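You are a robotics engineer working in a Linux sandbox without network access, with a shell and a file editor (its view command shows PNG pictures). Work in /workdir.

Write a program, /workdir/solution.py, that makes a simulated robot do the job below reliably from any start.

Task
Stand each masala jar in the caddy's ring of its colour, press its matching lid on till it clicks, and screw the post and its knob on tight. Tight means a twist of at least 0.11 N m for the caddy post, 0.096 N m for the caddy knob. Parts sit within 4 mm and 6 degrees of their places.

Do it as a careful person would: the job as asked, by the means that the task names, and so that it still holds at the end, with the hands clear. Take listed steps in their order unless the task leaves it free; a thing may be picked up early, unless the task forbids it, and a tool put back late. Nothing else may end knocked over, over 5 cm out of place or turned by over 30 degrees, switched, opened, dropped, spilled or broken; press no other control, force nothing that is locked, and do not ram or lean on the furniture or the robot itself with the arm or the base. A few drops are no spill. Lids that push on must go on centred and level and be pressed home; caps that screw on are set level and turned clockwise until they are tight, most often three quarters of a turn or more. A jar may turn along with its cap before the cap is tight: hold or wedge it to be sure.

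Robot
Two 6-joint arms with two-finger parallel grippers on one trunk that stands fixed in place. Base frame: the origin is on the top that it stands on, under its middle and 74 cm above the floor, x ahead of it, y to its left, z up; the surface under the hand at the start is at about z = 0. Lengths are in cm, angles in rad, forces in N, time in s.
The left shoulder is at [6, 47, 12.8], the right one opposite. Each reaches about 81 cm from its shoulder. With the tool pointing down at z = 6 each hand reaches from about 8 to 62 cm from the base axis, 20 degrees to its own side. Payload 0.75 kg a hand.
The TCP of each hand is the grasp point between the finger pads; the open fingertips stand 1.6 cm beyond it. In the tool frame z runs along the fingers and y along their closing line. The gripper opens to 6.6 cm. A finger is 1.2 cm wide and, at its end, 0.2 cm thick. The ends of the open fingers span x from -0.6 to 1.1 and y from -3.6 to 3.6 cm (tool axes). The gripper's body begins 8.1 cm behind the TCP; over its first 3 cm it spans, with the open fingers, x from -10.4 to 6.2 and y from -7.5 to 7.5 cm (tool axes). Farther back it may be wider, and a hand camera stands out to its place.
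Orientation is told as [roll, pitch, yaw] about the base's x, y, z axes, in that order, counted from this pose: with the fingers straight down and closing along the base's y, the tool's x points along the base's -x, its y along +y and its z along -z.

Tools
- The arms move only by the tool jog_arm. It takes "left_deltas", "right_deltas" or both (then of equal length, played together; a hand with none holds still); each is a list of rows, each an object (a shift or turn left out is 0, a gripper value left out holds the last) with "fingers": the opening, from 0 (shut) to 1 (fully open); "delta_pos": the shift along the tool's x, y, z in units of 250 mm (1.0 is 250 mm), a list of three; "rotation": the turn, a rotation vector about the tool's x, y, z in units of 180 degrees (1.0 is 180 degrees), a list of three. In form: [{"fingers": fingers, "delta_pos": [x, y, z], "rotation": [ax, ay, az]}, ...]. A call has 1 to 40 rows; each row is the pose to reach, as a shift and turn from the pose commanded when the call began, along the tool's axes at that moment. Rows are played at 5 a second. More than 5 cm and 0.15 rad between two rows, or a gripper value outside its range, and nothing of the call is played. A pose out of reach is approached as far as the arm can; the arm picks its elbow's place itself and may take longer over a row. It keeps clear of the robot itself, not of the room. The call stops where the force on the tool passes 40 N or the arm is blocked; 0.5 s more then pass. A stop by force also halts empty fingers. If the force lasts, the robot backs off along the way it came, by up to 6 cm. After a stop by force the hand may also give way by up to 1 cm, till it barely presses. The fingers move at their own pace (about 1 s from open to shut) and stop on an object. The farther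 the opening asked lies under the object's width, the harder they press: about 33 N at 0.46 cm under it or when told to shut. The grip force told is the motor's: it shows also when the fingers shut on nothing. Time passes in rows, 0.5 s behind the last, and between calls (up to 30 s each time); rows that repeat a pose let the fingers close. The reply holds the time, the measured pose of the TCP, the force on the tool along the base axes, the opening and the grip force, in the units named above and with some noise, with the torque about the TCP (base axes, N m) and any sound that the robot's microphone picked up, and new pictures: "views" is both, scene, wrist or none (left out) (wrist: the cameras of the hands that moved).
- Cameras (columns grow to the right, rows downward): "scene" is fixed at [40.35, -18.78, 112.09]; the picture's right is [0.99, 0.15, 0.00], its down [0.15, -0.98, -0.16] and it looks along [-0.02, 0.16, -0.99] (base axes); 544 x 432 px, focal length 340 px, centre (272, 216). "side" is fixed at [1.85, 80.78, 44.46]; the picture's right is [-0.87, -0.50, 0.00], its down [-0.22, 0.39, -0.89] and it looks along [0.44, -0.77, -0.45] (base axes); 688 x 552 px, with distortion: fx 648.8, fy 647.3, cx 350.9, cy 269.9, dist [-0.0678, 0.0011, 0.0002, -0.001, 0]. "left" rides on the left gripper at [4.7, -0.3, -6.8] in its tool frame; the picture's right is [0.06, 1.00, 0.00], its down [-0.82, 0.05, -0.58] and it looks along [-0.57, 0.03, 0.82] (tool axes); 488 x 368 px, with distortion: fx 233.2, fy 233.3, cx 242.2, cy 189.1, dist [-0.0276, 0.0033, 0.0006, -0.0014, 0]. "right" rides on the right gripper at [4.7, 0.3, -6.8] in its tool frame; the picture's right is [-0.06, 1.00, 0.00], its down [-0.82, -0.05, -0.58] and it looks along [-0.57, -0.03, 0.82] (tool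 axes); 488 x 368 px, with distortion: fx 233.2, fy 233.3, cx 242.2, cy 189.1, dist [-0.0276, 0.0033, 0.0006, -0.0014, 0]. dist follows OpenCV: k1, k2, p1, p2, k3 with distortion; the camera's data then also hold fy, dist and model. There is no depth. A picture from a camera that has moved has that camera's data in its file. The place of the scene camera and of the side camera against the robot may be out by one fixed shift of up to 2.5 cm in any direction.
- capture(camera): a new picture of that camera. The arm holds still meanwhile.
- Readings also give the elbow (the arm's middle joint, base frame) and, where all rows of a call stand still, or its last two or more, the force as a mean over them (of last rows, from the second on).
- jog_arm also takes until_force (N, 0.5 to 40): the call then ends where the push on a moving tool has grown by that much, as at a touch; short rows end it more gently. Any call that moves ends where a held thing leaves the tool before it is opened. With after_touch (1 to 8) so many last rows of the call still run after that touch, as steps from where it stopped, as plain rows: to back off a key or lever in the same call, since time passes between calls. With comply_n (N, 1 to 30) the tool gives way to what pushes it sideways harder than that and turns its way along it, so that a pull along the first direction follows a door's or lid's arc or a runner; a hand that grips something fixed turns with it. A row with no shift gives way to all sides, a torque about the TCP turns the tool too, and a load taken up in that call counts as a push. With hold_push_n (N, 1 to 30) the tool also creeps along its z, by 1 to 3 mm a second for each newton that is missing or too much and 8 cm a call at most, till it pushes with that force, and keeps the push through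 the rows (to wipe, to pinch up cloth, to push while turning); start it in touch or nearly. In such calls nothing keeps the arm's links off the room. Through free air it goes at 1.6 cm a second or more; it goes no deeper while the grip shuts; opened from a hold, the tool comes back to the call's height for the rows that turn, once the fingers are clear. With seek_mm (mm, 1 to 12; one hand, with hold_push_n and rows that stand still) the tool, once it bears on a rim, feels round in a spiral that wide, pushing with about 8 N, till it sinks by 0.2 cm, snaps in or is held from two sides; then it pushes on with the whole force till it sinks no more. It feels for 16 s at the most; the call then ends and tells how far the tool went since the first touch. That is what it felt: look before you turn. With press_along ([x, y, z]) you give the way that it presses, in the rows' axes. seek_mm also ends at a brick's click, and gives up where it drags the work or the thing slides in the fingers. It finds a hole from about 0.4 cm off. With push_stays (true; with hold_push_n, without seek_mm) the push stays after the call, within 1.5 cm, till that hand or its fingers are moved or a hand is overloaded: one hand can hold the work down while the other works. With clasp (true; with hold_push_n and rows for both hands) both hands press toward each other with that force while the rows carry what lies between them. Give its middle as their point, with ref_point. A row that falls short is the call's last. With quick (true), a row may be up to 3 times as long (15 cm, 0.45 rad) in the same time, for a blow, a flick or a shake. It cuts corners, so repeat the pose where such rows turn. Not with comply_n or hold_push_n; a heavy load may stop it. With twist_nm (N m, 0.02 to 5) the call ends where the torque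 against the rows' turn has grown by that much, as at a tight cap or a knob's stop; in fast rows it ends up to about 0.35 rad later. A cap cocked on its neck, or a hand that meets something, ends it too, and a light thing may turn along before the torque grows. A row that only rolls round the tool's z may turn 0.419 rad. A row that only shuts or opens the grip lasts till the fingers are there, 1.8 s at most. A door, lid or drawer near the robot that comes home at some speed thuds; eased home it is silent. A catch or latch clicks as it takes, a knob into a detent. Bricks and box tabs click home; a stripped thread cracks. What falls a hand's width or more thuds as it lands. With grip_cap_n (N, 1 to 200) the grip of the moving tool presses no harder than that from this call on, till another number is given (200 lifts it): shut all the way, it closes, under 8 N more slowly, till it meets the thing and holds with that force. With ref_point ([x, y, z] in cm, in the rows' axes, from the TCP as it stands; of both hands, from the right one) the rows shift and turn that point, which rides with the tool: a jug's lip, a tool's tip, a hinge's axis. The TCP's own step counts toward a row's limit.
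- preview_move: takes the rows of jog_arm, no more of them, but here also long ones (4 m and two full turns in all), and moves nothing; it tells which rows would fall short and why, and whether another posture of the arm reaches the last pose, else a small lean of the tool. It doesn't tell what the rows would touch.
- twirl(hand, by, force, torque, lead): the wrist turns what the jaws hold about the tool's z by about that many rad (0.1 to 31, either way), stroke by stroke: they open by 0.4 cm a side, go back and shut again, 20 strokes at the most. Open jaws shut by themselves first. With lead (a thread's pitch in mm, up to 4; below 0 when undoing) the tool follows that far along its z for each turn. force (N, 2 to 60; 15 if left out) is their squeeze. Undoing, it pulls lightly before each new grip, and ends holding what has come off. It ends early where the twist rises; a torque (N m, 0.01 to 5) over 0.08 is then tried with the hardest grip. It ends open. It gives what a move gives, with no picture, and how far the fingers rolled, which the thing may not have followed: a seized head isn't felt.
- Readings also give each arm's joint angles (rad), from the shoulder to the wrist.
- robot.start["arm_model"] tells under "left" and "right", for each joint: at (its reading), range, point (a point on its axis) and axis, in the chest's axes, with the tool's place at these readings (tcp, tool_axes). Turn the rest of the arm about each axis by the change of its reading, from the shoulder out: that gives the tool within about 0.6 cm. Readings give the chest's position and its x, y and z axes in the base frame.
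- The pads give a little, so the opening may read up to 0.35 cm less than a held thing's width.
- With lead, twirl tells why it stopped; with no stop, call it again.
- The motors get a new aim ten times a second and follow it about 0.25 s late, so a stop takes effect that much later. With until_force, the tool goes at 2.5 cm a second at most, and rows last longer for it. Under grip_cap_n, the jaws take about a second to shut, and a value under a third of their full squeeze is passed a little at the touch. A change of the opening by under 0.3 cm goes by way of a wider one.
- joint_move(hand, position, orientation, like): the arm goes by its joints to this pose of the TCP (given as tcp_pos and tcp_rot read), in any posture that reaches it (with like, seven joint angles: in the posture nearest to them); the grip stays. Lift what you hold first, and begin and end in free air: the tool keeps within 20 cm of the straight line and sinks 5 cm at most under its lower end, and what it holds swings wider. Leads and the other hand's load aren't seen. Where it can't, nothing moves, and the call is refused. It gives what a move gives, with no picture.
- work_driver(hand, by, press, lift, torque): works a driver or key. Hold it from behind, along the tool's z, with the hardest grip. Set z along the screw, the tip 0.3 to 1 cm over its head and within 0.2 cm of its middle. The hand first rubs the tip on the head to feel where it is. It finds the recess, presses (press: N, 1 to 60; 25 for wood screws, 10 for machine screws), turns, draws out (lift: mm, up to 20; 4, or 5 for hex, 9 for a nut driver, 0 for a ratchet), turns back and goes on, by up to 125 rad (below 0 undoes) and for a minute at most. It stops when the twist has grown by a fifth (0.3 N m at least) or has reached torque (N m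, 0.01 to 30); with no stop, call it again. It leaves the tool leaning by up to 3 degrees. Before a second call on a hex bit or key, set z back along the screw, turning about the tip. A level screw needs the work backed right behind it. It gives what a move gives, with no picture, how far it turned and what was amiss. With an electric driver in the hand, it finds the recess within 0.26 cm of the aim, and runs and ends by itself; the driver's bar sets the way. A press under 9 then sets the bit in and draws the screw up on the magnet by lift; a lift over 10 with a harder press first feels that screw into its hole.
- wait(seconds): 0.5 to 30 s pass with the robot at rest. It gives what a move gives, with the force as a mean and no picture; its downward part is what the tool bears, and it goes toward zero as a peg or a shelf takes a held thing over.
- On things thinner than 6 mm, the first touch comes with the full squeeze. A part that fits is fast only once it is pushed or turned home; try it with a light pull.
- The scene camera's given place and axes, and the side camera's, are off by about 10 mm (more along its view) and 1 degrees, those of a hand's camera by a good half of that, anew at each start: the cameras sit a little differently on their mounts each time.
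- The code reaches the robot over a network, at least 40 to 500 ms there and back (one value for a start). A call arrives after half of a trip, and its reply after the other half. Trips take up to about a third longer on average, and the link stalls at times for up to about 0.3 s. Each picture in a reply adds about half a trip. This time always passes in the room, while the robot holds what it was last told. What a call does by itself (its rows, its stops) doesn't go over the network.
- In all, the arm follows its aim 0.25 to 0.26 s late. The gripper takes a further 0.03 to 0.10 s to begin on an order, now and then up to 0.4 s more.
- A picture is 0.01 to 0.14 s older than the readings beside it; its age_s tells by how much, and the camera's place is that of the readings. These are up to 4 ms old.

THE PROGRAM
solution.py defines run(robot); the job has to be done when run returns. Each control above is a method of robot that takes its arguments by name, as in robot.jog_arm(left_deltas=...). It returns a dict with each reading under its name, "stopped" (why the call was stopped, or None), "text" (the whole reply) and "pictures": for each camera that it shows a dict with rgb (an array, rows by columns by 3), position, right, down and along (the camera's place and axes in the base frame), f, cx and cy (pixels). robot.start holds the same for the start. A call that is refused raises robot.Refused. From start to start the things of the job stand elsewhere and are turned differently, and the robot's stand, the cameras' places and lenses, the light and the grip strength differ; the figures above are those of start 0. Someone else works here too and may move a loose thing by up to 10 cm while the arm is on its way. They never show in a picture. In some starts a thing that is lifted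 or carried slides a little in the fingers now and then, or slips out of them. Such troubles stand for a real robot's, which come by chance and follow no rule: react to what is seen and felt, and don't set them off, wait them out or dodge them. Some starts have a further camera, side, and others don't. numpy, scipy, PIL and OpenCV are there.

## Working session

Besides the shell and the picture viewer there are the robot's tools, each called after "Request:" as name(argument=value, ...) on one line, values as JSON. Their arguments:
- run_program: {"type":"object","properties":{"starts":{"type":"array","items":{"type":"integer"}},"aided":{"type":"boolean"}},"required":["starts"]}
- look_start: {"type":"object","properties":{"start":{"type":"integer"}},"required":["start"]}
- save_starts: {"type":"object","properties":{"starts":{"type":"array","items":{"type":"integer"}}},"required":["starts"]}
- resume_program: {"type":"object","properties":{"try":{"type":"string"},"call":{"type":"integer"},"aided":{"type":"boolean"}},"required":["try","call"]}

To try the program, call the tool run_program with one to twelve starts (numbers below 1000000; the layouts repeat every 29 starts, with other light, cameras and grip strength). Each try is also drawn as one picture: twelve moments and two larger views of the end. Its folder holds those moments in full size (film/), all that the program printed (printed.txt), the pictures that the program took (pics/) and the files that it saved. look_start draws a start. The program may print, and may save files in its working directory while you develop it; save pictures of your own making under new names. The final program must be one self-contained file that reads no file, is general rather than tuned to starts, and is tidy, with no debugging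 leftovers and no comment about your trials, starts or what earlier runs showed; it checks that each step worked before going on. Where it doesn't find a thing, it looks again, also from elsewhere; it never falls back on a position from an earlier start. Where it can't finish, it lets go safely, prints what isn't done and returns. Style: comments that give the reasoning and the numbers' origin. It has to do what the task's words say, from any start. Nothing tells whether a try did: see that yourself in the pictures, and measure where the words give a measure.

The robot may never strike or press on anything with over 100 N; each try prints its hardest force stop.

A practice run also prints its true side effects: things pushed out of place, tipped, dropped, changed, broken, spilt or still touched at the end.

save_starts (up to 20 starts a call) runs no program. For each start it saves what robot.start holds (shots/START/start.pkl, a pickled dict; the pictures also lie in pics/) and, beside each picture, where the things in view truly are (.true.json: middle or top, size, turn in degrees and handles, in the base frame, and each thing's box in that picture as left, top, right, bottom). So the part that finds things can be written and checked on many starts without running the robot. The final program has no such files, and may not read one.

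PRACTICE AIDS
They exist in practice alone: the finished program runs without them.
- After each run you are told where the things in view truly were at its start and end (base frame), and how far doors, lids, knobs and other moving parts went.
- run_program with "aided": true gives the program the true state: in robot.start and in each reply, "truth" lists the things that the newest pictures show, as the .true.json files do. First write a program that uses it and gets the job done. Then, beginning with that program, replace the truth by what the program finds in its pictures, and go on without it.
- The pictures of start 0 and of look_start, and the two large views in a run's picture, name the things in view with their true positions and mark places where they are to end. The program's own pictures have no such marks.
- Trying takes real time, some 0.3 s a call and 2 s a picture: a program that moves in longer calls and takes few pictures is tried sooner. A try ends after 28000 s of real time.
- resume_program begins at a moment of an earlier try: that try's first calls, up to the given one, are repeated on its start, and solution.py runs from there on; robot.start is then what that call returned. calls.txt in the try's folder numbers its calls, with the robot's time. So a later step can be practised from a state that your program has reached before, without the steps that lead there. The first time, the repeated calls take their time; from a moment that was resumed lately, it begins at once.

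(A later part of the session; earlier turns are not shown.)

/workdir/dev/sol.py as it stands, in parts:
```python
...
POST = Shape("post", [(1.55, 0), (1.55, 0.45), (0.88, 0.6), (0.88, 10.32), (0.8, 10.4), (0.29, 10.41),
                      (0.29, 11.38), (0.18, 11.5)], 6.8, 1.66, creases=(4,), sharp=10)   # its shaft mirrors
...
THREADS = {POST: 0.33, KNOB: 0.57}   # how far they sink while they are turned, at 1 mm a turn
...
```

```bash
cd /workdir; cat dev/driver.py | head -30; ls dev; grep -n "load" runs/051_start211/detail.txt | tail -20
```

```text
import sys; sys.path.insert(0,'/workdir/dev')
from watch import *
def run(robot):
    rec=Rec(robot); install(rec); sol.run(rec)
__pycache__
build.sh
cal1.py
cal2.py
cal3.py
cal4.py
cover.py
cover2.py
cover3.py
driver.py
dropper.py
dry.py
dv.py
e.sh
ed.py
exp.py
fing.py
fing2.py
harness.py
hist.py
lag.py
lag2.py
lay.py
lib0.py
mont.py
prev_exp.py
rect.py
replay.py
res.sh
scr.py
show.sh
sol.py
sumup.py
t1.py
t10.py
t11.py
t12.py
t13.py
t14.py
t15.py
t16.py
t17.py
t18.py
t19.py
t2.py
t20.py
t21.py
t22.py
t23.py
t24.py
t25.py
t26.py
t3.py
t30.py
t31.py
t32.py
t33.py
t34.py
t35.py
t36.py
t37.py
t38.py
t39.py
t4.py
t40.py
t41.py
t42.py
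t43.py
t44.py
t45.py
t46.py
t5.py
t50.py
t51.py
t52.py
t52h.py
t53.py
t54.py
t55.py
t6.py
t60.py
t61.py
t62.py
t63.py
t64.py
t65.py
t66.py
t7.py
t8.py
t9.py
up.py
vis0.py
watch.py
x_twist.py
424:  [262] load: d [-0.022  0.038 -0.066] turn [-0.858 -0.619  0.   ] foot [0.371 0.038 3.044] at [37.154 -0.493 12.424]
428:  [264] load: d [-0.012  0.001 -0.001] turn [-0.002 -0.098  0.   ] foot [0.358 0.039 3.042] at [30.696 -2.771  8.499]
463:  [276] load: d [ 0.015 -0.03  -0.014] turn [ 0.346 -1.182 -0.   ] foot [ 0.383 -0.03   3.114] at [34.874  1.728 12.688]
467:  [278] load: d [-0.  0.  0.] turn [-0.004 -0.001  0.   ] foot [ 0.383 -0.03   3.114] at [28.284  3.495  8.484]
506:  [294] load: d [-0.005 -0.003  0.009] turn [ 0.134 -1.41   0.   ] foot [ 0.255 -0.003  3.014] at [15.109  0.63   3.475]
523:  [307] load: d [ 0.018 -0.026  0.   ] turn [0.002 0.073 0.   ] foot [ 0.335 -0.026  3.183] at [43.848 16.664 12.808]
527:  [309] load: d [ 0.004  0.005 -0.004] turn [-0.002 -0.055 -0.   ] foot [ 0.339 -0.022  3.179] at [37.512 12.549  9.014]
562:  [321] load: d [ 0.02   0.02  -0.045] turn [-0.216 -0.182  0.   ] foot [0.222 0.02  3.037] at [39.008 14.177 12.817]
566:  [323] load: d [ 0.004 -0.005 -0.002] turn [ 0.003  0.043 -0.   ] foot [0.227 0.015 3.035] at [30.947 10.1    8.857]
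601:  [335] load: d [ 0.022  0.075 -0.077] turn [-0.267 -0.142 -0.   ] foot [0.052 0.075 7.777] at [39.363  6.313 14.827]
605:  [337] load: d [-0.005  0.009  0.001] turn [ 0.  0. -0.] foot [0.047 0.084 7.777] at [37.209  3.602  4.083]
621:  [351] load: d [-0.007 -0.013  0.004] turn [-0.  0. -0.] foot [0.04  0.071 7.781] at [37.139  3.447  2.31 ]
699:  [423] load: d [0.039 0.02  0.071] turn [-0. -0. -0.] foot [0.012 0.02  2.895] at [15.155  0.406  3.493]
716:  [436] load: d [-0.022 -0.005  0.153] turn [-0. -0. -0.] foot [-0.183 -0.005  2.859] at [37.784  2.874 15.522]
720:  [438] load: d [ 0.017  0.004 -0.051] turn [ 0. -0.  0.] foot [-0.166 -0.001  2.808] at [37.074  3.58  14.284]
727:  [443] load: d [ 0.069  0.006 -1.489] turn [0. 0. 0.] foot [-0.098  0.005  1.319] at [37.044  3.675 14.431]
732:  [446] load: d [-0.082 -0.005  1.53 ] turn [-0.  0. -0.] foot [-0.179  0.     2.85 ] at [14.768  0.607  1.116]
749:  [458] load: d [-0.094  0.002  0.156] turn [0. 0. 0.] foot [-0.176  0.002  3.025] at [34.375  0.998 15.271]
753:  [460] load: d [-0.028 -0.005  0.044] turn [0. 0. 0.] foot [-0.204 -0.003  3.069] at [37.213  3.611 14.109]
762:  [467] load: d [ 0.001  0.005 -0.004] turn [-0.  0. -0.] foot [-0.203  0.002  3.065] at [37.142  3.534 12.895]
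```

```bash
cd /workdir; cp -r src tmp/src_051; dev/e.sh <<'EOF'
sub(G,'''        slides = sorted(np.arange(-1, shape.height - shape.pinch + 0.3, 0.5), key=abs)
        if shape in THREADS:
''','''        slides = sorted(np.arange(-1, shape.height - shape.pinch + 0.3, 0.5), key=abs)
        margin = 0 if first else 0.1   # of support: a pose that was measured is not given up lightly
        if shape in THREADS:
''')
sub(G,'''                       key=lambda found: found.support)
            if first and shape is POST:''','''                       key=lambda found: found.support - margin * (np.linalg.norm(found.place - last.place) > 0.3))
            if first and shape is POST:''')
sub(G,'''            needed = best.support + (0 if first else 0.1)   # a pose that was measured is not given up lightly
''','''            needed = best.support + margin
''')
EOF
diff tmp/src_051/g_job.py src/g_job.py; cp dev/sol.py solution.py; python3 -c "import solution"; awk 'length>120' solution.py | wc -l
```

```text
272a273
>         margin = 0 if first else 0.1   # of support: a pose that was measured is not given up lightly
276c277
<                        key=lambda found: found.support)
---
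>                        key=lambda found: found.support - margin * (np.linalg.norm(found.place - last.place) > 0.3))
282c283
<             needed = best.support + (0 if first else 0.1)   # a pose that was measured is not given up lightly
---
>             needed = best.support + margin
0
```

Request:
run_program(starts=[1000,1001,1002,1003,1004,1005,1006,1007,1008,1009,1010,1011])

```text
start 1000: the program ran to its end; ended at 1049 s after 547 calls; force stops 0; side effects: none; picture: runs/052_start1000/film.png
truly, at the start (base frame, cm): spice caddy middle [39.6, 3.5, 1.5], turned -90.0 degrees; masala jar middle [17.0, -21.1, 3.2], turned 72.0 degrees; masala jar middle [46.9, 24.5, 3.6], turned -50.0 degrees; masala jar middle [9.7, 29.7, 3.2], turned 16.0 degrees; masala jar middle [39.6, -15.2, 3.6], turned 58.0 degrees; masala jar middle [57.0, 36.7, 3.2], turned 133.0 degrees; masala jar middle [46.6, -27.0, 3.6], turned -160.0 degrees; masala jar middle [37.1, 24.5, 3.6], turned 150.0 degrees; masala jar middle [28.0, -27.7, 3.6], turned -82.0 degrees; masala jar lid middle [27.3, 34.0, 1.9], turned -90.0 degrees; masala jar lid middle [37.1, -36.8, 1.9], turned 0.0 degrees; masala jar lid middle [25.6, -48.2, 1.5], turned 95.0 degrees; masala jar lid middle [38.5, 39.8, 1.9], turned 148.0 degrees; masala jar lid middle [36.5, -25.0, 1.9], turned 4.0 degrees; masala jar lid middle [25.0, 43.1, 1.9], turned -130.0 degrees; masala jar lid middle [27.6, -36.8, 1.9], turned 0.0 degrees
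truly, at the end (base frame, cm): spice caddy middle [39.5, 3.6, 1.5], turned -90.0 degrees; masala jar middle [48.8, 3.7, 4.4], turned 5.0 degrees; masala jar middle [46.1, -2.8, 4.4], turned -127.0 degrees; masala jar middle [39.6, -5.3, 4.4], turned -8.0 degrees; masala jar middle [33.2, -2.9, 4.4], turned 23.0 degrees; masala jar middle [30.4, 3.6, 4.4], turned 61.0 degrees; masala jar middle [33.1, 10.1, 4.4], turned -121.0 degrees; masala jar middle [39.6, 12.6, 4.4], turned 142.0 degrees; masala jar middle [46.0, 10.1, 4.4], turned -12.0 degrees; masala jar lid middle [48.8, 3.7, 8.6], turned -104.0 degrees; masala jar lid middle [46.1, -2.8, 8.6], turned 30.0 degrees; masala jar lid middle [39.6, -5.3, 8.6], turned 150.0 degrees; masala jar lid middle [33.2, -2.9, 8.6], turned 100.0 degrees; masala jar lid middle [30.4, 3.6, 8.6], turned 30.0 degrees; masala jar lid middle [33.1, 10.1, 8.6], turned -171.0 degrees; masala jar lid middle [39.6, 12.6, 8.6], turned 87.0 degrees
Done: jars, lids, post and knob are in place.

start 1001: the program ran to its end; ended at 1197 s after 585 calls; force stops 0; side effects: none; picture: runs/052_start1001/film.png
truly, at the start (base frame, cm): spice caddy middle [39.4, -1.1, 1.5], turned -90.0 degrees; masala jar middle [37.1, -22.5, 3.6], turned -90.0 degrees; masala jar middle [42.4, 25.7, 3.6], turned 34.0 degrees; masala jar middle [29.3, 20.1, 3.6], turned 21.0 degrees; masala jar middle [53.0, -52.1, 3.2], turned 123.0 degrees; masala jar middle [48.9, 38.1, 3.6], turned -46.0 degrees; masala jar middle [37.1, -41.5, 3.6], turned 110.0 degrees; masala jar middle [9.7, 1.6, 3.2], turned -110.0 degrees; masala jar middle [47.2, -26.6, 3.6], turned 135.0 degrees; masala jar lid middle [27.3, 29.0, 1.9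], turned -90.0 degrees; masala jar lid middle [27.0, -23.1, 1.9], turned -88.0 degrees; masala jar lid middle [28.5, -40.8, 1.9], turned -179.0 degrees; masala jar lid middle [37.1, 38.5, 1.9], turned -90.0 degrees; masala jar lid middle [37.1, -32.0, 1.9], turned -90.0 degrees; masala jar lid middle [42.5, 47.8, 1.5], turned 92.0 degrees; masala jar lid middle [48.4, -38.7, 1.9], turned -86.0 degrees
truly, at the end (base frame, cm): spice caddy middle [38.5, -2.7, 1.5], turned -91.0 degrees; masala jar middle [47.6, -2.8, 4.4], turned -82.0 degrees; masala jar middle [44.9, -9.1, 4.4], turned -41.0 degrees; masala jar middle [38.4, -11.8, 4.4], turned -39.0 degrees; masala jar middle [31.9, -8.8, 4.4], turned -106.0 degrees; masala jar middle [29.3, -2.4, 4.4], turned -96.0 degrees; masala jar middle [32.2, 4.0, 4.4], turned 163.0 degrees; masala jar middle [38.7, 6.4, 4.4], turned -35.0 degrees; masala jar middle [45.0, 3.6, 4.4], turned -150.0 degrees; masala jar lid middle [47.6, -2.8, 8.6], turned -111.0 degrees; masala jar lid middle [44.9, -9.1, 8.6], turned -95.0 degrees; masala jar lid middle [38.4, -11.8, 8.6], turned -146.0 degrees; masala jar lid middle [31.9, -8.8, 8.6], turned -29.0 degrees; masala jar lid middle [29.3, -2.4, 8.6], turned -51.0 degrees; masala jar lid middle [32.2, 4.0, 8.6], turned 33.0 degrees; masala jar lid middle [38.7, 6.4, 8.6], turned 7.0 degrees
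Done: jars, lids, post and knob are in place.

start 1002: the program ran to its end; ended at 1281 s after 606 calls; force stops 0; side effects: none; picture: runs/052_start1002/film.png
truly, at the start (base frame, cm): spice caddy middle [35.0, 4.1, 1.5], turned -92.0 degrees; masala jar middle [43.4, -18.3, 3.6], turned -21.0 degrees; masala jar middle [46.9, 24.5, 3.6], turned -50.0 degrees; masala jar middle [56.2, 40.6, 3.2], turned 52.0 degrees; masala jar middle [38.4, -36.8, 3.6], turned 6.0 degrees; masala jar middle [47.5, 52.7, 3.2], turned -124.0 degrees; masala jar middle [38.3, -46.4, 3.2], turned 175.0 degrees; masala jar middle [36.8, 27.9, 3.6], turned -25.0 degrees; masala jar middle [47.7, -30.2, 3.6], turned -9.0 degrees; masala jar lid middle [25.7, 30.6, 1.9], turned -81.0 degrees; masala jar lid middle [8.3, -29.3, 1.5], turned -176.0 degrees; masala jar lid middle [27.3, -36.5, 1.9], turned -90.0 degrees; masala jar lid middle [37.1, 43.5, 1.9], turned -90.0 degrees; masala jar lid middle [37.1, -27.0, 1.9], turned -90.0 degrees; masala jar lid middle [27.3, 43.5, 1.9], turned -90.0 degrees; masala jar lid middle [27.3, -17.5, 1.9], turned -90.0 degrees
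truly, at the end (base frame, cm): spice caddy middle [35.0, 4.1, 1.5], turned -92.0 degrees; masala jar middle [44.2, 3.9, 4.4], turned -3.0 degrees; masala jar middle [41.4, -2.5, 4.4], turned -105.0 degrees; masala jar middle [34.7, -5.1, 4.4], turned 34.0 degrees; masala jar middle [28.4, -2.0, 4.4], turned 105.0 degrees; masala jar middle [26.0, 4.3, 4.4], turned 164.0 degrees; masala jar middle [28.7, 10.6, 4.4], turned -131.0 degrees; masala jar middle [35.4, 13.2, 4.4], turned -42.0 degrees; masala jar middle [41.7, 10.3, 4.4], turned 85.0 degrees; masala jar lid middle [44.2, 3.9, 8.6], turned -89.0 degrees; masala jar lid middle [41.4, -2.5, 8.6], turned 43.0 degrees; masala jar lid middle [34.7, -5.1, 8.6], turned -53.0 degrees; masala jar lid middle [28.4, -2.0, 8.6], turned -144.0 degrees; masala jar lid middle [26.0, 4.3, 8.6], turned -52.0 degrees; masala jar lid middle [28.7, 10.6, 8.6], turned -138.0 degrees; masala jar lid middle [35.4, 13.2, 8.6], turned -33.0 degrees
Trying again: the purple lid did not click.
Done: jars, lids, post and knob are in place.

start 1003: the program ran to its end; ended at 1171 s after 567 calls; force stops 0; side effects: none; picture: runs/052_start1003/film.png
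truly, at the start (base frame, cm): spice caddy middle [39.6, -6.5, 1.5], turned -90.0 degrees; masala jar middle [35.1, -27.5, 3.6], turned -170.0 degrees; masala jar middle [47.7, 17.4, 3.6], turned 47.0 degrees; masala jar middle [27.4, 24.9, 3.6], turned -56.0 degrees; masala jar middle [62.8, -43.2, 3.2], turned 160.0 degrees; masala jar middle [22.0, 43.8, 3.2], turned 6.0 degrees; masala jar middle [32.2, -59.3, 3.2], turned 36.0 degrees; masala jar middle [37.1, 14.5, 3.6], turned 150.0 degrees; masala jar middle [37.9, -46.5, 3.6], turned -17.0 degrees; masala jar lid middle [8.8, 31.6, 1.5], turned 80.0 degrees; masala jar lid middle [27.3, -37.0, 1.9], turned -90.0 degrees; masala jar lid middle [26.8, -48.2, 1.9], turned 125.0 degrees; masala jar lid middle [54.2, 43.8, 1.5], turned 113.0 degrees; masala jar lid middle [37.1, -37.0, 1.9], turned -90.0 degrees; masala jar lid middle [37.0, 27.1, 1.9], turned -27.0 degrees; masala jar lid middle [27.3, -27.5, 1.9], turned -90.0 degrees
truly, at the end (base frame, cm): spice caddy middle [39.5, -6.6, 1.5], turned -89.0 degrees; masala jar middle [48.5, -6.3, 4.4], turned -138.0 degrees; masala jar middle [46.1, -12.8, 4.4], turned -29.0 degrees; masala jar middle [39.6, -15.8, 4.4], turned -116.0 degrees; masala jar middle [33.2, -13.2, 4.4], turned -120.0 degrees; masala jar middle [30.3, -6.8, 4.4], turned -80.0 degrees; masala jar middle [32.8, -0.2, 4.4], turned 96.0 degrees; masala jar middle [39.4, 2.4, 4.4], turned 138.0 degrees; masala jar middle [45.8, 0.0, 4.4], turned 34.0 degrees; masala jar lid middle [48.5, -6.3, 8.6], turned 50.0 degrees; masala jar lid middle [46.1, -12.8, 8.6], turned -74.0 degrees; masala jar lid middle [39.6, -15.8, 8.6], turned 175.0 degrees; masala jar lid middle [33.2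, -13.2, 8.6], turned 8.0 degrees; masala jar lid middle [30.3, -6.8, 8.6], turned -48.0 degrees; masala jar lid middle [32.8, -0.2, 8.6], turned -56.0 degrees; masala jar lid middle [39.4, 2.4, 8.6], turned -80.0 degrees
Done: jars, lids, post and knob are in place.

start 1004: the program ran to its end; ended at 1384 s after 579 calls; force stops 0; side effects: none; picture: runs/052_start1004/film.png
truly, at the start (base frame, cm): spice caddy middle [39.6, -6.5, 1.5], turned -90.0 degrees; masala jar middle [39.4, -28.9, 3.6], turned 2.0 degrees; masala jar middle [46.9, 14.5, 3.6], turned -50.0 degrees; masala jar middle [35.5, 29.8, 3.6], turned 0.0 degrees; masala jar middle [48.1, -41.2, 3.6], turned -30.0 degrees; masala jar middle [31.4, 43.5, 3.2], turned -173.0 degrees; masala jar middle [37.9, -57.8, 3.2], turned -17.0 degrees; masala jar middle [35.0, 20.3, 3.6], turned 94.0 degrees; masala jar middle [11.5, -17.1, 3.2], turned 118.0 degrees; masala jar lid middle [42.1, 44.8, 1.5], turned -14.0 degrees; masala jar lid middle [27.3, -37.0, 1.9], turned -90.0 degrees; masala jar lid middle [27.3, -46.5, 1.9], turned -90.0 degrees; masala jar lid middle [46.8, 33.6, 1.9], turned 11.0 degrees; masala jar lid middle [37.1, -37.0, 1.9], turned -90.0 degrees; masala jar lid middle [27.3, 33.5, 1.9], turned -90.0 degrees; masala jar lid middle [18.0, -36.9, 1.5], turned -22.0 degrees
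truly, at the end (base frame, cm): spice caddy middle [39.6, -6.5, 1.5], turned -90.0 degrees; masala jar middle [48.6, -6.4, 4.4], turned 46.0 degrees; masala jar middle [46.1, -13.0, 4.4], turned -125.0 degrees; masala jar middle [39.7, -15.5, 4.4], turned -77.0 degrees; masala jar middle [33.1, -12.8, 4.4], turned 84.0 degrees; masala jar middle [30.6, -6.5, 4.4], turned 110.0 degrees; masala jar middle [33.3, 0.0, 4.4], turned 51.0 degrees; masala jar middle [39.7, 2.6, 4.4], turned 124.0 degrees; masala jar middle [46.2, -0.1, 4.4], turned 88.0 degrees; masala jar lid middle [48.6, -6.4, 8.6], turned -120.0 degrees; masala jar lid middle [46.1, -13.0, 8.6], turned -70.0 degrees; masala jar lid middle [39.7, -15.5, 8.6], turned -48.0 degrees; masala jar lid middle [33.1, -12.8, 8.6], turned -72.0 degrees; masala jar lid middle [30.6, -6.5, 8.6], turned -49.0 degrees; masala jar lid middle [33.3, 0.0, 8.6], turned -121.0 degrees; masala jar lid middle [39.7, 2.6, 8.6], turned -150.0 degrees
Trying again: the right arm stopped: stopped in row 7 (right hand): the held thing left the tool; the commanded pose is now the measured one.
Done: jars, lids, post and knob are in place.

start 1005: the program ran to its end; ended at 1392 s after 653 calls; force stops 1, the hardest at 40 N; side effects: none; picture: runs/052_start1005/film.png
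truly, at the start (base frame, cm): spice caddy middle [39.6, -11.5, 1.5], turned -90.0 degrees; masala jar middle [36.7, -32.2, 3.6], turned -90.0 degrees; masala jar middle [43.7, 13.6, 3.6], turned -94.0 degrees; masala jar middle [57.2, 21.6, 3.2], turned 164.0 degrees; masala jar middle [46.7, -44.4, 3.6], turned -107.0 degrees; masala jar middle [56.3, 31.9, 3.2], turned 54.0 degrees; masala jar middle [36.7, -51.2, 3.6], turned 110.0 degrees; masala jar middle [49.7, 41.7, 3.2], turned -127.0 degrees; masala jar middle [46.5, -32.2, 3.6], turned -170.0 degrees; masala jar lid middle [28.4, 25.1, 1.9], turned -69.0 degrees; masala jar lid middle [32.7, -41.8, 1.9], turned -173.0 degrees; masala jar lid middle [26.9, -51.2, 1.9], turned -90.0 degrees; masala jar lid middle [37.1, 28.5, 1.9], turned -90.0 degrees; masala jar lid middle [36.4, -65.2, 1.5], turned 75.0 degrees; masala jar lid middle [15.9, 24.7, 1.5], turned 178.0 degrees; masala jar lid middle [26.9, -32.2, 1.9], turned -90.0 degrees
truly, at the end (base frame, cm): spice caddy middle [39.6, -11.5, 1.5], turned -90.0 degrees; masala jar middle [48.6, -11.5, 4.4], turned -35.0 degrees; masala jar middle [46.0, -18.0, 4.4], turned -173.0 degrees; masala jar middle [39.7, -20.5, 4.4], turned 74.0 degrees; masala jar middle [33.2, -17.9, 4.4], turned 8.0 degrees; masala jar middle [30.4, -11.5, 4.4], turned -17.0 degrees; masala jar middle [33.2, -5.0, 4.4], turned 179.0 degrees; masala jar middle [39.6, -2.4, 4.4], turned -177.0 degrees; masala jar middle [46.1, -5.1, 4.4], turned -139.0 degrees; masala jar lid middle [48.6, -11.5, 8.6], turned -138.0 degrees; masala jar lid middle [46.0, -18.0, 8.6], turned -145.0 degrees; masala jar lid middle [39.7, -20.5, 8.6], turned -35.0 degrees; masala jar lid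 middle [33.2, -17.9, 8.6], turned -168.0 degrees; masala jar lid middle [30.4, -11.5, 8.6], turned 84.0 degrees; masala jar lid middle [33.2, -5.0, 8.6], turned -175.0 degrees; masala jar lid middle [39.6, -2.4, 8.6], turned -73.0 degrees
Trying again: the right arm stopped: stopped in row 1 (right hand): the force on the tool passed its limit at 40 N (the readings are from after the stop); the commanded pose is now the measured one.
Done: jars, lids, post and knob are in place.

start 1006: the program ran to its end; ended at 1358 s after 691 calls; force stops 0; side effects: none; picture: runs/052_start1006/film.png
truly, at the start (base frame, cm): spice caddy middle [39.6, -6.5, 1.5], turned -90.0 degrees; masala jar middle [37.1, -27.5, 3.6], turned -90.0 degrees; masala jar middle [46.1, 22.0, 3.6], turned -6.0 degrees; masala jar middle [63.5, 22.7, 3.2], turned 105.0 degrees; masala jar middle [58.7, -42.0, 3.2], turned 54.0 degrees; masala jar middle [45.5, 31.4, 3.6], turned -71.0 degrees; masala jar middle [26.7, -58.2, 3.2], turned 103.0 degrees; masala jar middle [14.6, 21.3, 3.2], turned 18.0 degrees; masala jar middle [29.6, -28.6, 3.6], turned -4.0 degrees; masala jar lid middle [11.4, 31.4, 1.5], turned 75.0 degrees; masala jar lid middle [27.3, -37.0, 1.9], turned -90.0 degrees; masala jar lid middle [45.9, -47.4, 1.9], turned -4.0 degrees; masala jar lid middle [32.3, 45.0, 1.5], turned 157.0 degrees; masala jar lid middle [41.1, -37.0, 1.9], turned 93.0 degrees; masala jar lid middle [27.3, 33.5, 1.9], turned -90.0 degrees; masala jar lid middle [12.1, -34.5, 1.5], turned -21.0 degrees
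truly, at the end (base frame, cm): spice caddy middle [39.6, -6.5, 1.5], turned -90.0 degrees; masala jar middle [48.7, -6.4, 4.4], turned -48.0 degrees; masala jar middle [45.9, -12.9, 4.4], turned -83.0 degrees; masala jar middle [39.5, -15.6, 4.4], turned 18.0 degrees; masala jar middle [33.0, -12.8, 4.4], turned 165.0 degrees; masala jar middle [30.4, -6.5, 4.4], turned -139.0 degrees; masala jar middle [33.1, 0.1, 4.4], turned -176.0 degrees; masala jar middle [39.4, 2.8, 4.6], turned 35.0 degrees; masala jar middle [45.9, 0.1, 5.2], turned 12.0 degrees; masala jar lid middle [48.7, -6.4, 8.6], turned 40.0 degrees; masala jar lid middle [45.9, -12.9, 8.6], turned -71.0 degrees; masala jar lid middle [39.5, -15.6, 8.6], turned 41.0 degrees; masala jar lid middle [33.0, -12.8, 8.6], turned 56.0 degrees; masala jar lid middle [30.4, -6.5, 8.6], turned 133.0 degrees; masala jar lid middle [33.1, 0.1, 8.6], turned -119.0 degrees; masala jar lid middle [39.0, 2.9, 8.7], turned -172.0 degrees
Trying again: the right arm fell short of its aim.
Trying again: the white lid seems to sit 0.7 cm and 5 degrees off.
Trying again: the white lid seems to sit 0.8 cm and 7 degrees off.
Trying again: the white lid seems to sit 0.9 cm and 6 degrees off.
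Trying again: the white lid seems to sit 0.8 cm and 6 degrees off.
Trying again: the white lid seems to sit 0.8 cm and 7 degrees off.
Trying again: the white lid seems to sit 0.8 cm and 6 degrees off.
Trying again: the white lid seems to sit 0.8 cm and 7 degrees off.
Trying again: the white lid seems to sit 0.8 cm and 7 degrees off.
Not done: white lid.

start 1007: the program ran to its end; ended at 1106 s after 584 calls; force stops 0; side effects: none; picture: runs/052_start1007/film.png
truly, at the start (base frame, cm): spice caddy middle [39.6, -1.5, 1.5], turned -90.0 degrees; masala jar middle [37.1, -22.5, 3.6], turned -90.0 degrees; masala jar middle [60.3, 45.5, 3.2], turned -23.0 degrees; masala jar middle [46.5, 36.1, 3.6], turned -61.0 degrees; masala jar middle [27.2, -42.0, 3.6], turned 29.0 degrees; masala jar middle [47.5, 20.5, 3.6], turned 91.0 degrees; masala jar middle [37.1, -41.5, 3.6], turned 110.0 degrees; masala jar middle [18.4, 22.5, 3.2], turned -108.0 degrees; masala jar middle [64.3, -30.1, 3.2], turned 157.0 degrees; masala jar lid middle [56.5, 29.8, 1.5], turned 177.0 degrees; masala jar lid middle [47.4, -37.6, 1.9], turned 100.0 degrees; masala jar lid middle [36.5, -50.8, 1.5], turned -179.0 degrees; masala jar lid middle [37.1, 38.5, 1.9], turned -90.0 degrees; masala jar lid middle [12.3, -29.8, 1.5], turned -118.0 degrees; masala jar lid middle [25.7, 36.2, 1.9], turned 83.0 degrees; masala jar lid middle [31.2, -31.0, 1.9], turned -31.0 degrees
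truly, at the end (base frame, cm): spice caddy middle [38.5, -3.1, 1.5], turned -89.0 degrees; masala jar middle [47.6, -3.0, 4.4], turned -80.0 degrees; masala jar middle [45.1, -9.4, 4.4], turned -133.0 degrees; masala jar middle [38.6, -12.1, 4.4], turned -156.0 degrees; masala jar middle [32.1, -9.5, 4.4], turned 141.0 degrees; masala jar middle [29.5, -3.1, 4.4], turned 55.0 degrees; masala jar middle [32.1, 3.4, 4.4], turned 167.0 degrees; masala jar middle [38.5, 6.0, 4.4], turned -99.0 degrees; masala jar middle [44.7, 3.3, 4.4], turned -10.0 degrees; masala jar lid middle [47.6, -3.0, 8.6], turned 144.0 degrees; masala jar lid middle [45.1, -9.4, 8.6], turned 131.0 degrees; masala jar lid middle [38.6, -12.1, 8.6], turned -128.0 degrees; masala jar lid middle [32.1, -9.5, 8.6], turned -137.0 degrees; masala jar lid middle [29.5, -3.1, 8.6], turned -180.0 degrees; masala jar lid middle [32.1, 3.4, 8.6], turned 54.0 degrees; masala jar lid middle [38.5, 6.0, 8.6], turned -5.0 degrees
Trying again: the left arm fell short of its aim.
Trying again: the left arm fell short of its aim.
Trying again: the right arm stopped: stopped in row 8 (right hand): the held thing left the tool; the commanded pose is now the measured one.
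Done: jars, lids, post and knob are in place.

start 1008: the program ran to its end; ended at 1066 s after 552 calls; force stops 0; side effects: none; picture: runs/052_start1008/film.png
truly, at the start (base frame, cm): spice caddy middle [37.9, -6.1, 1.5], turned -89.0 degrees; masala jar middle [38.2, -32.3, 3.6], turned 76.0 degrees; masala jar middle [46.9, 14.5, 3.6], turned -50.0 degrees; masala jar middle [37.1, 24.0, 3.6], turned -10.0 degrees; masala jar middle [14.1, -32.5, 3.2], turned -64.0 degrees; masala jar middle [46.5, 31.4, 3.6], turned -148.0 degrees; masala jar middle [43.0, -39.9, 3.6], turned 86.0 degrees; masala jar middle [15.5, 9.9, 3.2], turned 84.0 degrees; masala jar middle [46.9, -27.5, 3.6], turned -170.0 degrees; masala jar lid middle [27.3, 24.0, 1.9], turned -90.0 degrees; masala jar lid middle [27.3, -37.0, 1.9], turned -90.0 degrees; masala jar lid middle [14.8, -20.7, 1.5], turned 174.0 degrees; masala jar lid middle [36.3, 46.4, 1.5], turned 38.0 degrees; masala jar lid middle [36.0, -55.9, 1.5], turned 94.0 degrees; masala jar lid middle [27.3, 33.5, 1.9], turned -90.0 degrees; masala jar lid middle [27.3, -27.5, 1.9], turned -90.0 degrees
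truly, at the end (base frame, cm): spice caddy middle [37.9, -6.1, 1.5], turned -89.0 degrees; masala jar middle [47.0, -5.8, 4.4], turned 127.0 degrees; masala jar middle [44.6, -12.5, 4.4], turned -126.0 degrees; masala jar middle [38.2, -15.3, 4.4], turned -86.0 degrees; masala jar middle [31.5, -12.7, 4.4], turned 1.0 degrees; masala jar middle [28.8, -6.4, 4.4], turned 155.0 degrees; masala jar middle [31.4, 0.2, 4.4], turned 125.0 degrees; masala jar middle [37.7, 2.9, 4.4], turned 104.0 degrees; masala jar middle [44.3, 0.4, 4.4], turned -141.0 degrees; masala jar lid middle [47.0, -5.8, 8.6], turned -154.0 degrees; masala jar lid middle [44.6, -12.5, 8.6], turned -69.0 degrees; masala jar lid middle [38.2, -15.3, 8.6], turned 150.0 degrees; masala jar lid middle [31.5, -12.7, 8.6], turned -65.0 degrees; masala jar lid middle [28.8, -6.4, 8.6], turned 169.0 degrees; masala jar lid middle [31.4, 0.2, 8.6], turned -122.0 degrees; masala jar lid middle [37.7, 2.9, 8.6], turned -81.0 degrees
Done: jars, lids, post and knob are in place.

start 1009: the program ran to its end; ended at 1088 s after 552 calls; force stops 0; side effects: none; picture: runs/052_start1009/film.png
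truly, at the start (base frame, cm): spice caddy middle [38.1, 3.4, 1.5], turned -88.0 degrees; masala jar middle [37.1, -17.5, 3.6], turned -90.0 degrees; masala jar middle [46.8, 26.4, 3.6], turned -49.0 degrees; masala jar middle [33.9, 36.0, 3.6], turned 46.0 degrees; masala jar middle [46.9, -27.0, 3.6], turned 30.0 degrees; masala jar middle [45.4, 40.5, 3.6], turned 3.0 degrees; masala jar middle [50.1, -49.4, 3.2], turned 137.0 degrees; masala jar middle [37.0, 26.3, 3.6], turned 151.0 degrees; masala jar middle [46.9, -17.5, 3.6], turned -170.0 degrees; masala jar lid middle [25.8, 45.6, 1.9], turned -142.0 degrees; masala jar lid middle [27.9, -45.9, 1.5], turned -128.0 degrees; masala jar lid middle [17.7, -30.9, 1.5], turned -121.0 degrees; masala jar lid middle [36.8, 45.3, 1.9], turned -89.0 degrees; masala jar lid middle [28.1, -25.7, 1.9], turned -83.0 degrees; masala jar lid middle [17.3, 29.6, 1.5], turned -165.0 degrees; masala jar lid middle [13.3, -8.6, 1.5], turned -107.0 degrees
truly, at the end (base frame, cm): spice caddy middle [37.8, 3.6, 1.5], turned -89.0 degrees; masala jar middle [47.0, 3.9, 4.4], turned -85.0 degrees; masala jar middle [44.4, -2.6, 4.4], turned -107.0 degrees; masala jar middle [38.0, -5.4, 4.4], turned 35.0 degrees; masala jar middle [31.6, -3.0, 4.4], turned 22.0 degrees; masala jar middle [28.6, 3.5, 4.4], turned -50.0 degrees; masala jar middle [31.4, 9.9, 4.4], turned -154.0 degrees; masala jar middle [37.7, 12.6, 4.4], turned 138.0 degrees; masala jar middle [44.2, 10.0, 4.4], turned -171.0 degrees; masala jar lid middle [47.0, 3.9, 8.6], turned 173.0 degrees; masala jar lid middle [44.4, -2.6, 8.6], turned -83.0 degrees; masala jar lid middle [38.0, -5.4, 8.6], turned 162.0 degrees; masala jar lid middle [31.6, -3.0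, 8.6], turned -149.0 degrees; masala jar lid middle [28.6, 3.5, 8.6], turned -61.0 degrees; masala jar lid middle [31.4, 9.9, 8.6], turned -165.0 degrees; masala jar lid middle [37.7, 12.6, 8.6], turned -73.0 degrees
Done: jars, lids, post and knob are in place.

start 1010: the program ran to its end; ended at 1037 s after 522 calls; force stops 0; side effects: none; picture: runs/052_start1010/film.png
truly, at the start (base frame, cm): spice caddy middle [38.2, -6.7, 1.5], turned -91.0 degrees; masala jar middle [19.0, -13.0, 3.2], turned -47.0 degrees; masala jar middle [47.4, 17.1, 3.6], turned 55.0 degrees; masala jar middle [37.1, 24.0, 3.6], turned -10.0 degrees; masala jar middle [46.9, -37.0, 3.6], turned 30.0 degrees; masala jar middle [48.8, 43.1, 3.2], turned 142.0 degrees; masala jar middle [38.7, -58.4, 3.2], turned -66.0 degrees; masala jar middle [37.1, 14.5, 3.6], turned 150.0 degrees; masala jar middle [17.7, -37.0, 3.2], turned -37.0 degrees; masala jar lid middle [27.3, 34.8, 1.9], turned 113.0 degrees; masala jar lid middle [36.1, -45.2, 1.9], turned 82.0 degrees; masala jar lid middle [27.3, -46.5, 1.9], turned -90.0 degrees; masala jar lid middle [58.3, 24.8, 1.5], turned -78.0 degrees; masala jar lid middle [64.1, -50.2, 1.5], turned 179.0 degrees; masala jar lid middle [6.9, 27.5, 1.5], turned 151.0 degrees; masala jar lid middle [31.7, -31.2, 1.9], turned -53.0 degrees
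truly, at the end (base frame, cm): spice caddy middle [38.2, -6.7, 1.5], turned -91.0 degrees; masala jar middle [47.2, -6.7, 4.4], turned -43.0 degrees; masala jar middle [44.4, -13.3, 4.4], turned -23.0 degrees; masala jar middle [38.1, -15.8, 4.4], turned -80.0 degrees; masala jar middle [31.7, -13.0, 4.4], turned 139.0 degrees; masala jar middle [29.1, -6.6, 4.4], turned 61.0 degrees; masala jar middle [31.8, -0.1, 4.4], turned 6.0 degrees; masala jar middle [38.4, 2.4, 4.4], turned 142.0 degrees; masala jar middle [44.8, -0.4, 4.4], turned -87.0 degrees; masala jar lid middle [47.2, -6.7, 8.6], turned 14.0 degrees; masala jar lid middle [44.4, -13.3, 8.6], turned 115.0 degrees; masala jar lid middle [38.1, -15.8, 8.6], turned -46.0 degrees; masala jar lid middle [31.7, -13.0, 8.6], turned 177.0 degrees; masala jar lid middle [29.1, -6.6, 8.6], turned -68.0 degrees; masala jar lid middle [31.8, -0.1, 8.6], turned 178.0 degrees; masala jar lid middle [38.4, 2.4, 8.6], turned -28.0 degrees
Done: jars, lids, post and knob are in place.

start 1011: the program ran to its end; ended at 1069 s after 523 calls; force stops 0; side effects: none; picture: runs/052_start1011/film.png
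truly, at the start (base frame, cm): spice caddy middle [38.8, 3.0, 1.5], turned -92.0 degrees; masala jar middle [37.1, -17.5, 3.6], turned -90.0 degrees; masala jar middle [37.2, 25.8, 3.6], turned -59.0 degrees; masala jar middle [36.1, 34.5, 3.6], turned -8.0 degrees; masala jar middle [46.9, -27.0, 3.6], turned 30.0 degrees; masala jar middle [26.9, 34.1, 3.6], turned 80.0 degrees; masala jar middle [41.9, -37.7, 3.6], turned -90.0 degrees; masala jar middle [48.6, 34.0, 3.6], turned 0.0 degrees; masala jar middle [46.9, -17.5, 3.6], turned -170.0 degrees; masala jar lid middle [23.0, 52.7, 1.5], turned -116.0 degrees; masala jar lid middle [50.7, -45.5, 1.5], turned 178.0 degrees; masala jar lid middle [7.8, -32.2, 1.5], turned -166.0 degrees; masala jar lid middle [40.2, 45.4, 1.9], turned 19.0 degrees; masala jar lid middle [33.1, -27.5, 1.9], turned -13.0 degrees; masala jar lid middle [26.1, 43.7, 1.9], turned -88.0 degrees; masala jar lid middle [16.4, -6.4, 1.5], turned -6.0 degrees
truly, at the end (base frame, cm): spice caddy middle [38.8, 3.2, 1.5], turned -92.0 degrees; masala jar middle [47.8, 2.9, 4.4], turned -84.0 degrees; masala jar middle [45.2, -3.4, 4.4], turned -139.0 degrees; masala jar middle [38.5, -5.8, 4.4], turned -12.0 degrees; masala jar middle [32.3, -3.0, 4.4], turned 14.0 degrees; masala jar middle [29.7, 3.4, 4.4], turned 50.0 degrees; masala jar middle [32.6, 9.7, 4.4], turned -38.0 degrees; masala jar middle [39.2, 12.2, 4.4], turned -31.0 degrees; masala jar middle [45.5, 9.5, 4.4], turned -88.0 degrees; masala jar lid middle [47.8, 2.9, 8.6], turned 106.0 degrees; masala jar lid middle [45.2, -3.4, 8.6], turned -133.0 degrees; masala jar lid middle [38.5, -5.8, 8.6], turned -117.0 degrees; masala jar lid middle [32.3, -3.0, 8.6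], turned -40.0 degrees; masala jar lid middle [29.7, 3.4, 8.6], turned 27.0 degrees; masala jar lid middle [32.6, 9.7, 8.6], turned -133.0 degrees; masala jar lid middle [39.2, 12.2, 8.6], turned 26.0 degrees
Done: jars, lids, post and knob are in place.
```

View /workdir/runs/052_start1006/film.png

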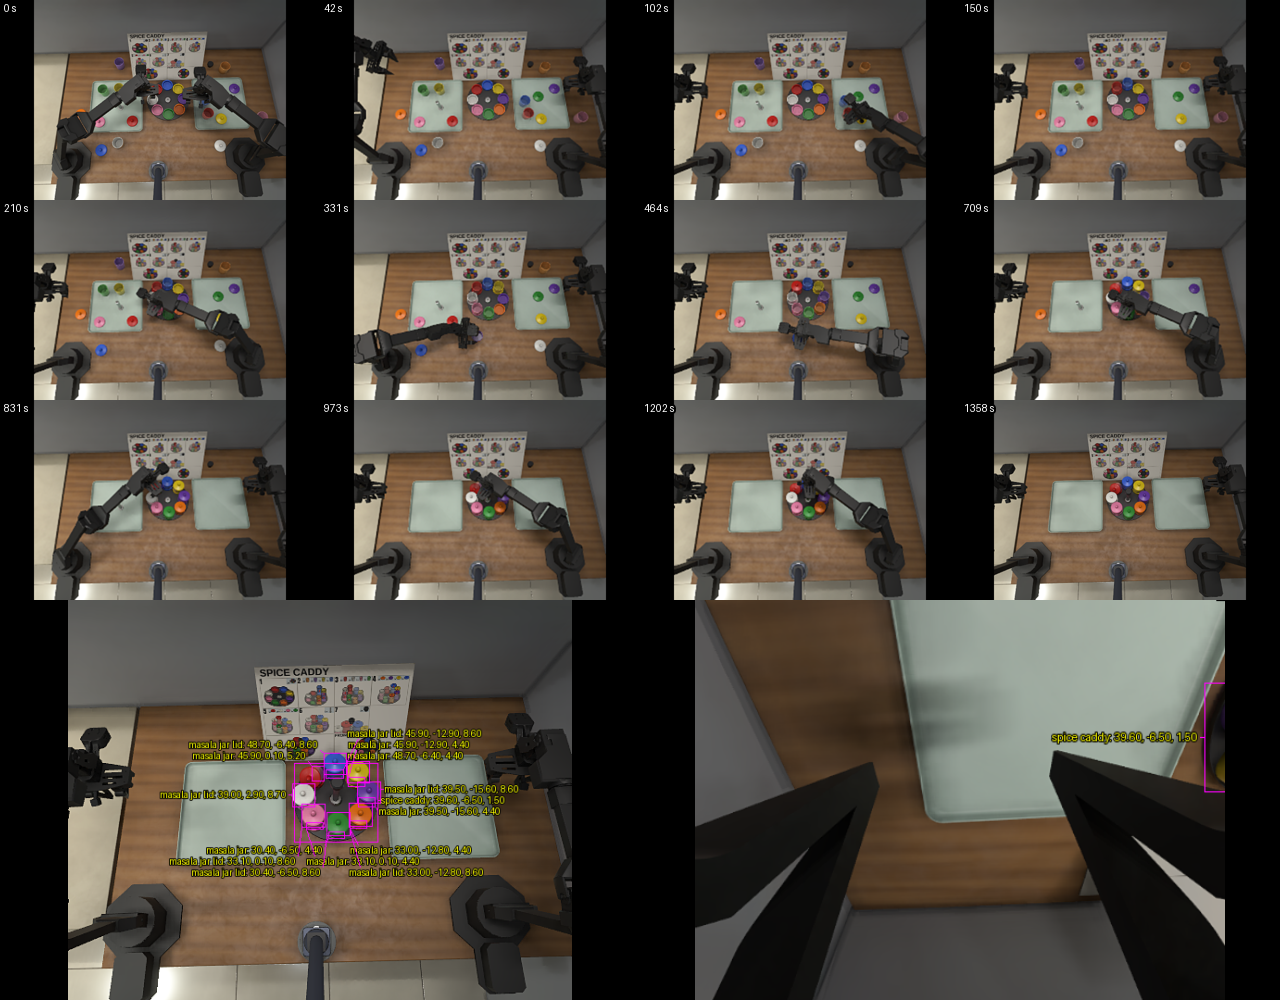

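```bash
cd /workdir/runs/052_start1006; ls; ls film; ls pics | wc -l; cat printed.txt; head -5 calls.txt | cut -c1-400; grep -n -i "short\|stop" calls.txt | cut -c1-300 | head
```

```text
calls.txt
film
film.png
pics
printed.txt
solution.py
00_0s.png
01_42s.png
02_102s.png
03_150s.png
04_210s.png
05_331s.png
06_464s.png
07_709s.png
08_831s.png
09_973s.png
10_1202s.png
11_1358s.png
406
Trying again: the right arm fell short of its aim.
Trying again: the white lid seems to sit 0.7 cm and 5 degrees off.
Trying again: the white lid seems to sit 0.8 cm and 7 degrees off.
Trying again: the white lid seems to sit 0.9 cm and 6 degrees off.
Trying again: the white lid seems to sit 0.8 cm and 6 degrees off.
Trying again: the white lid seems to sit 0.8 cm and 7 degrees off.
Trying again: the white lid seems to sit 0.8 cm and 6 degrees off.
Trying again: the white lid seems to sit 0.8 cm and 7 degrees off.
Trying again: the white lid seems to sit 0.8 cm and 7 degrees off.
Not done: white lid.
1 2.6 s jog_arm
2 4.1 s jog_arm
3 6.9 s jog_arm
4 9.8 s jog_arm
5 12.8 s jog_arm
```

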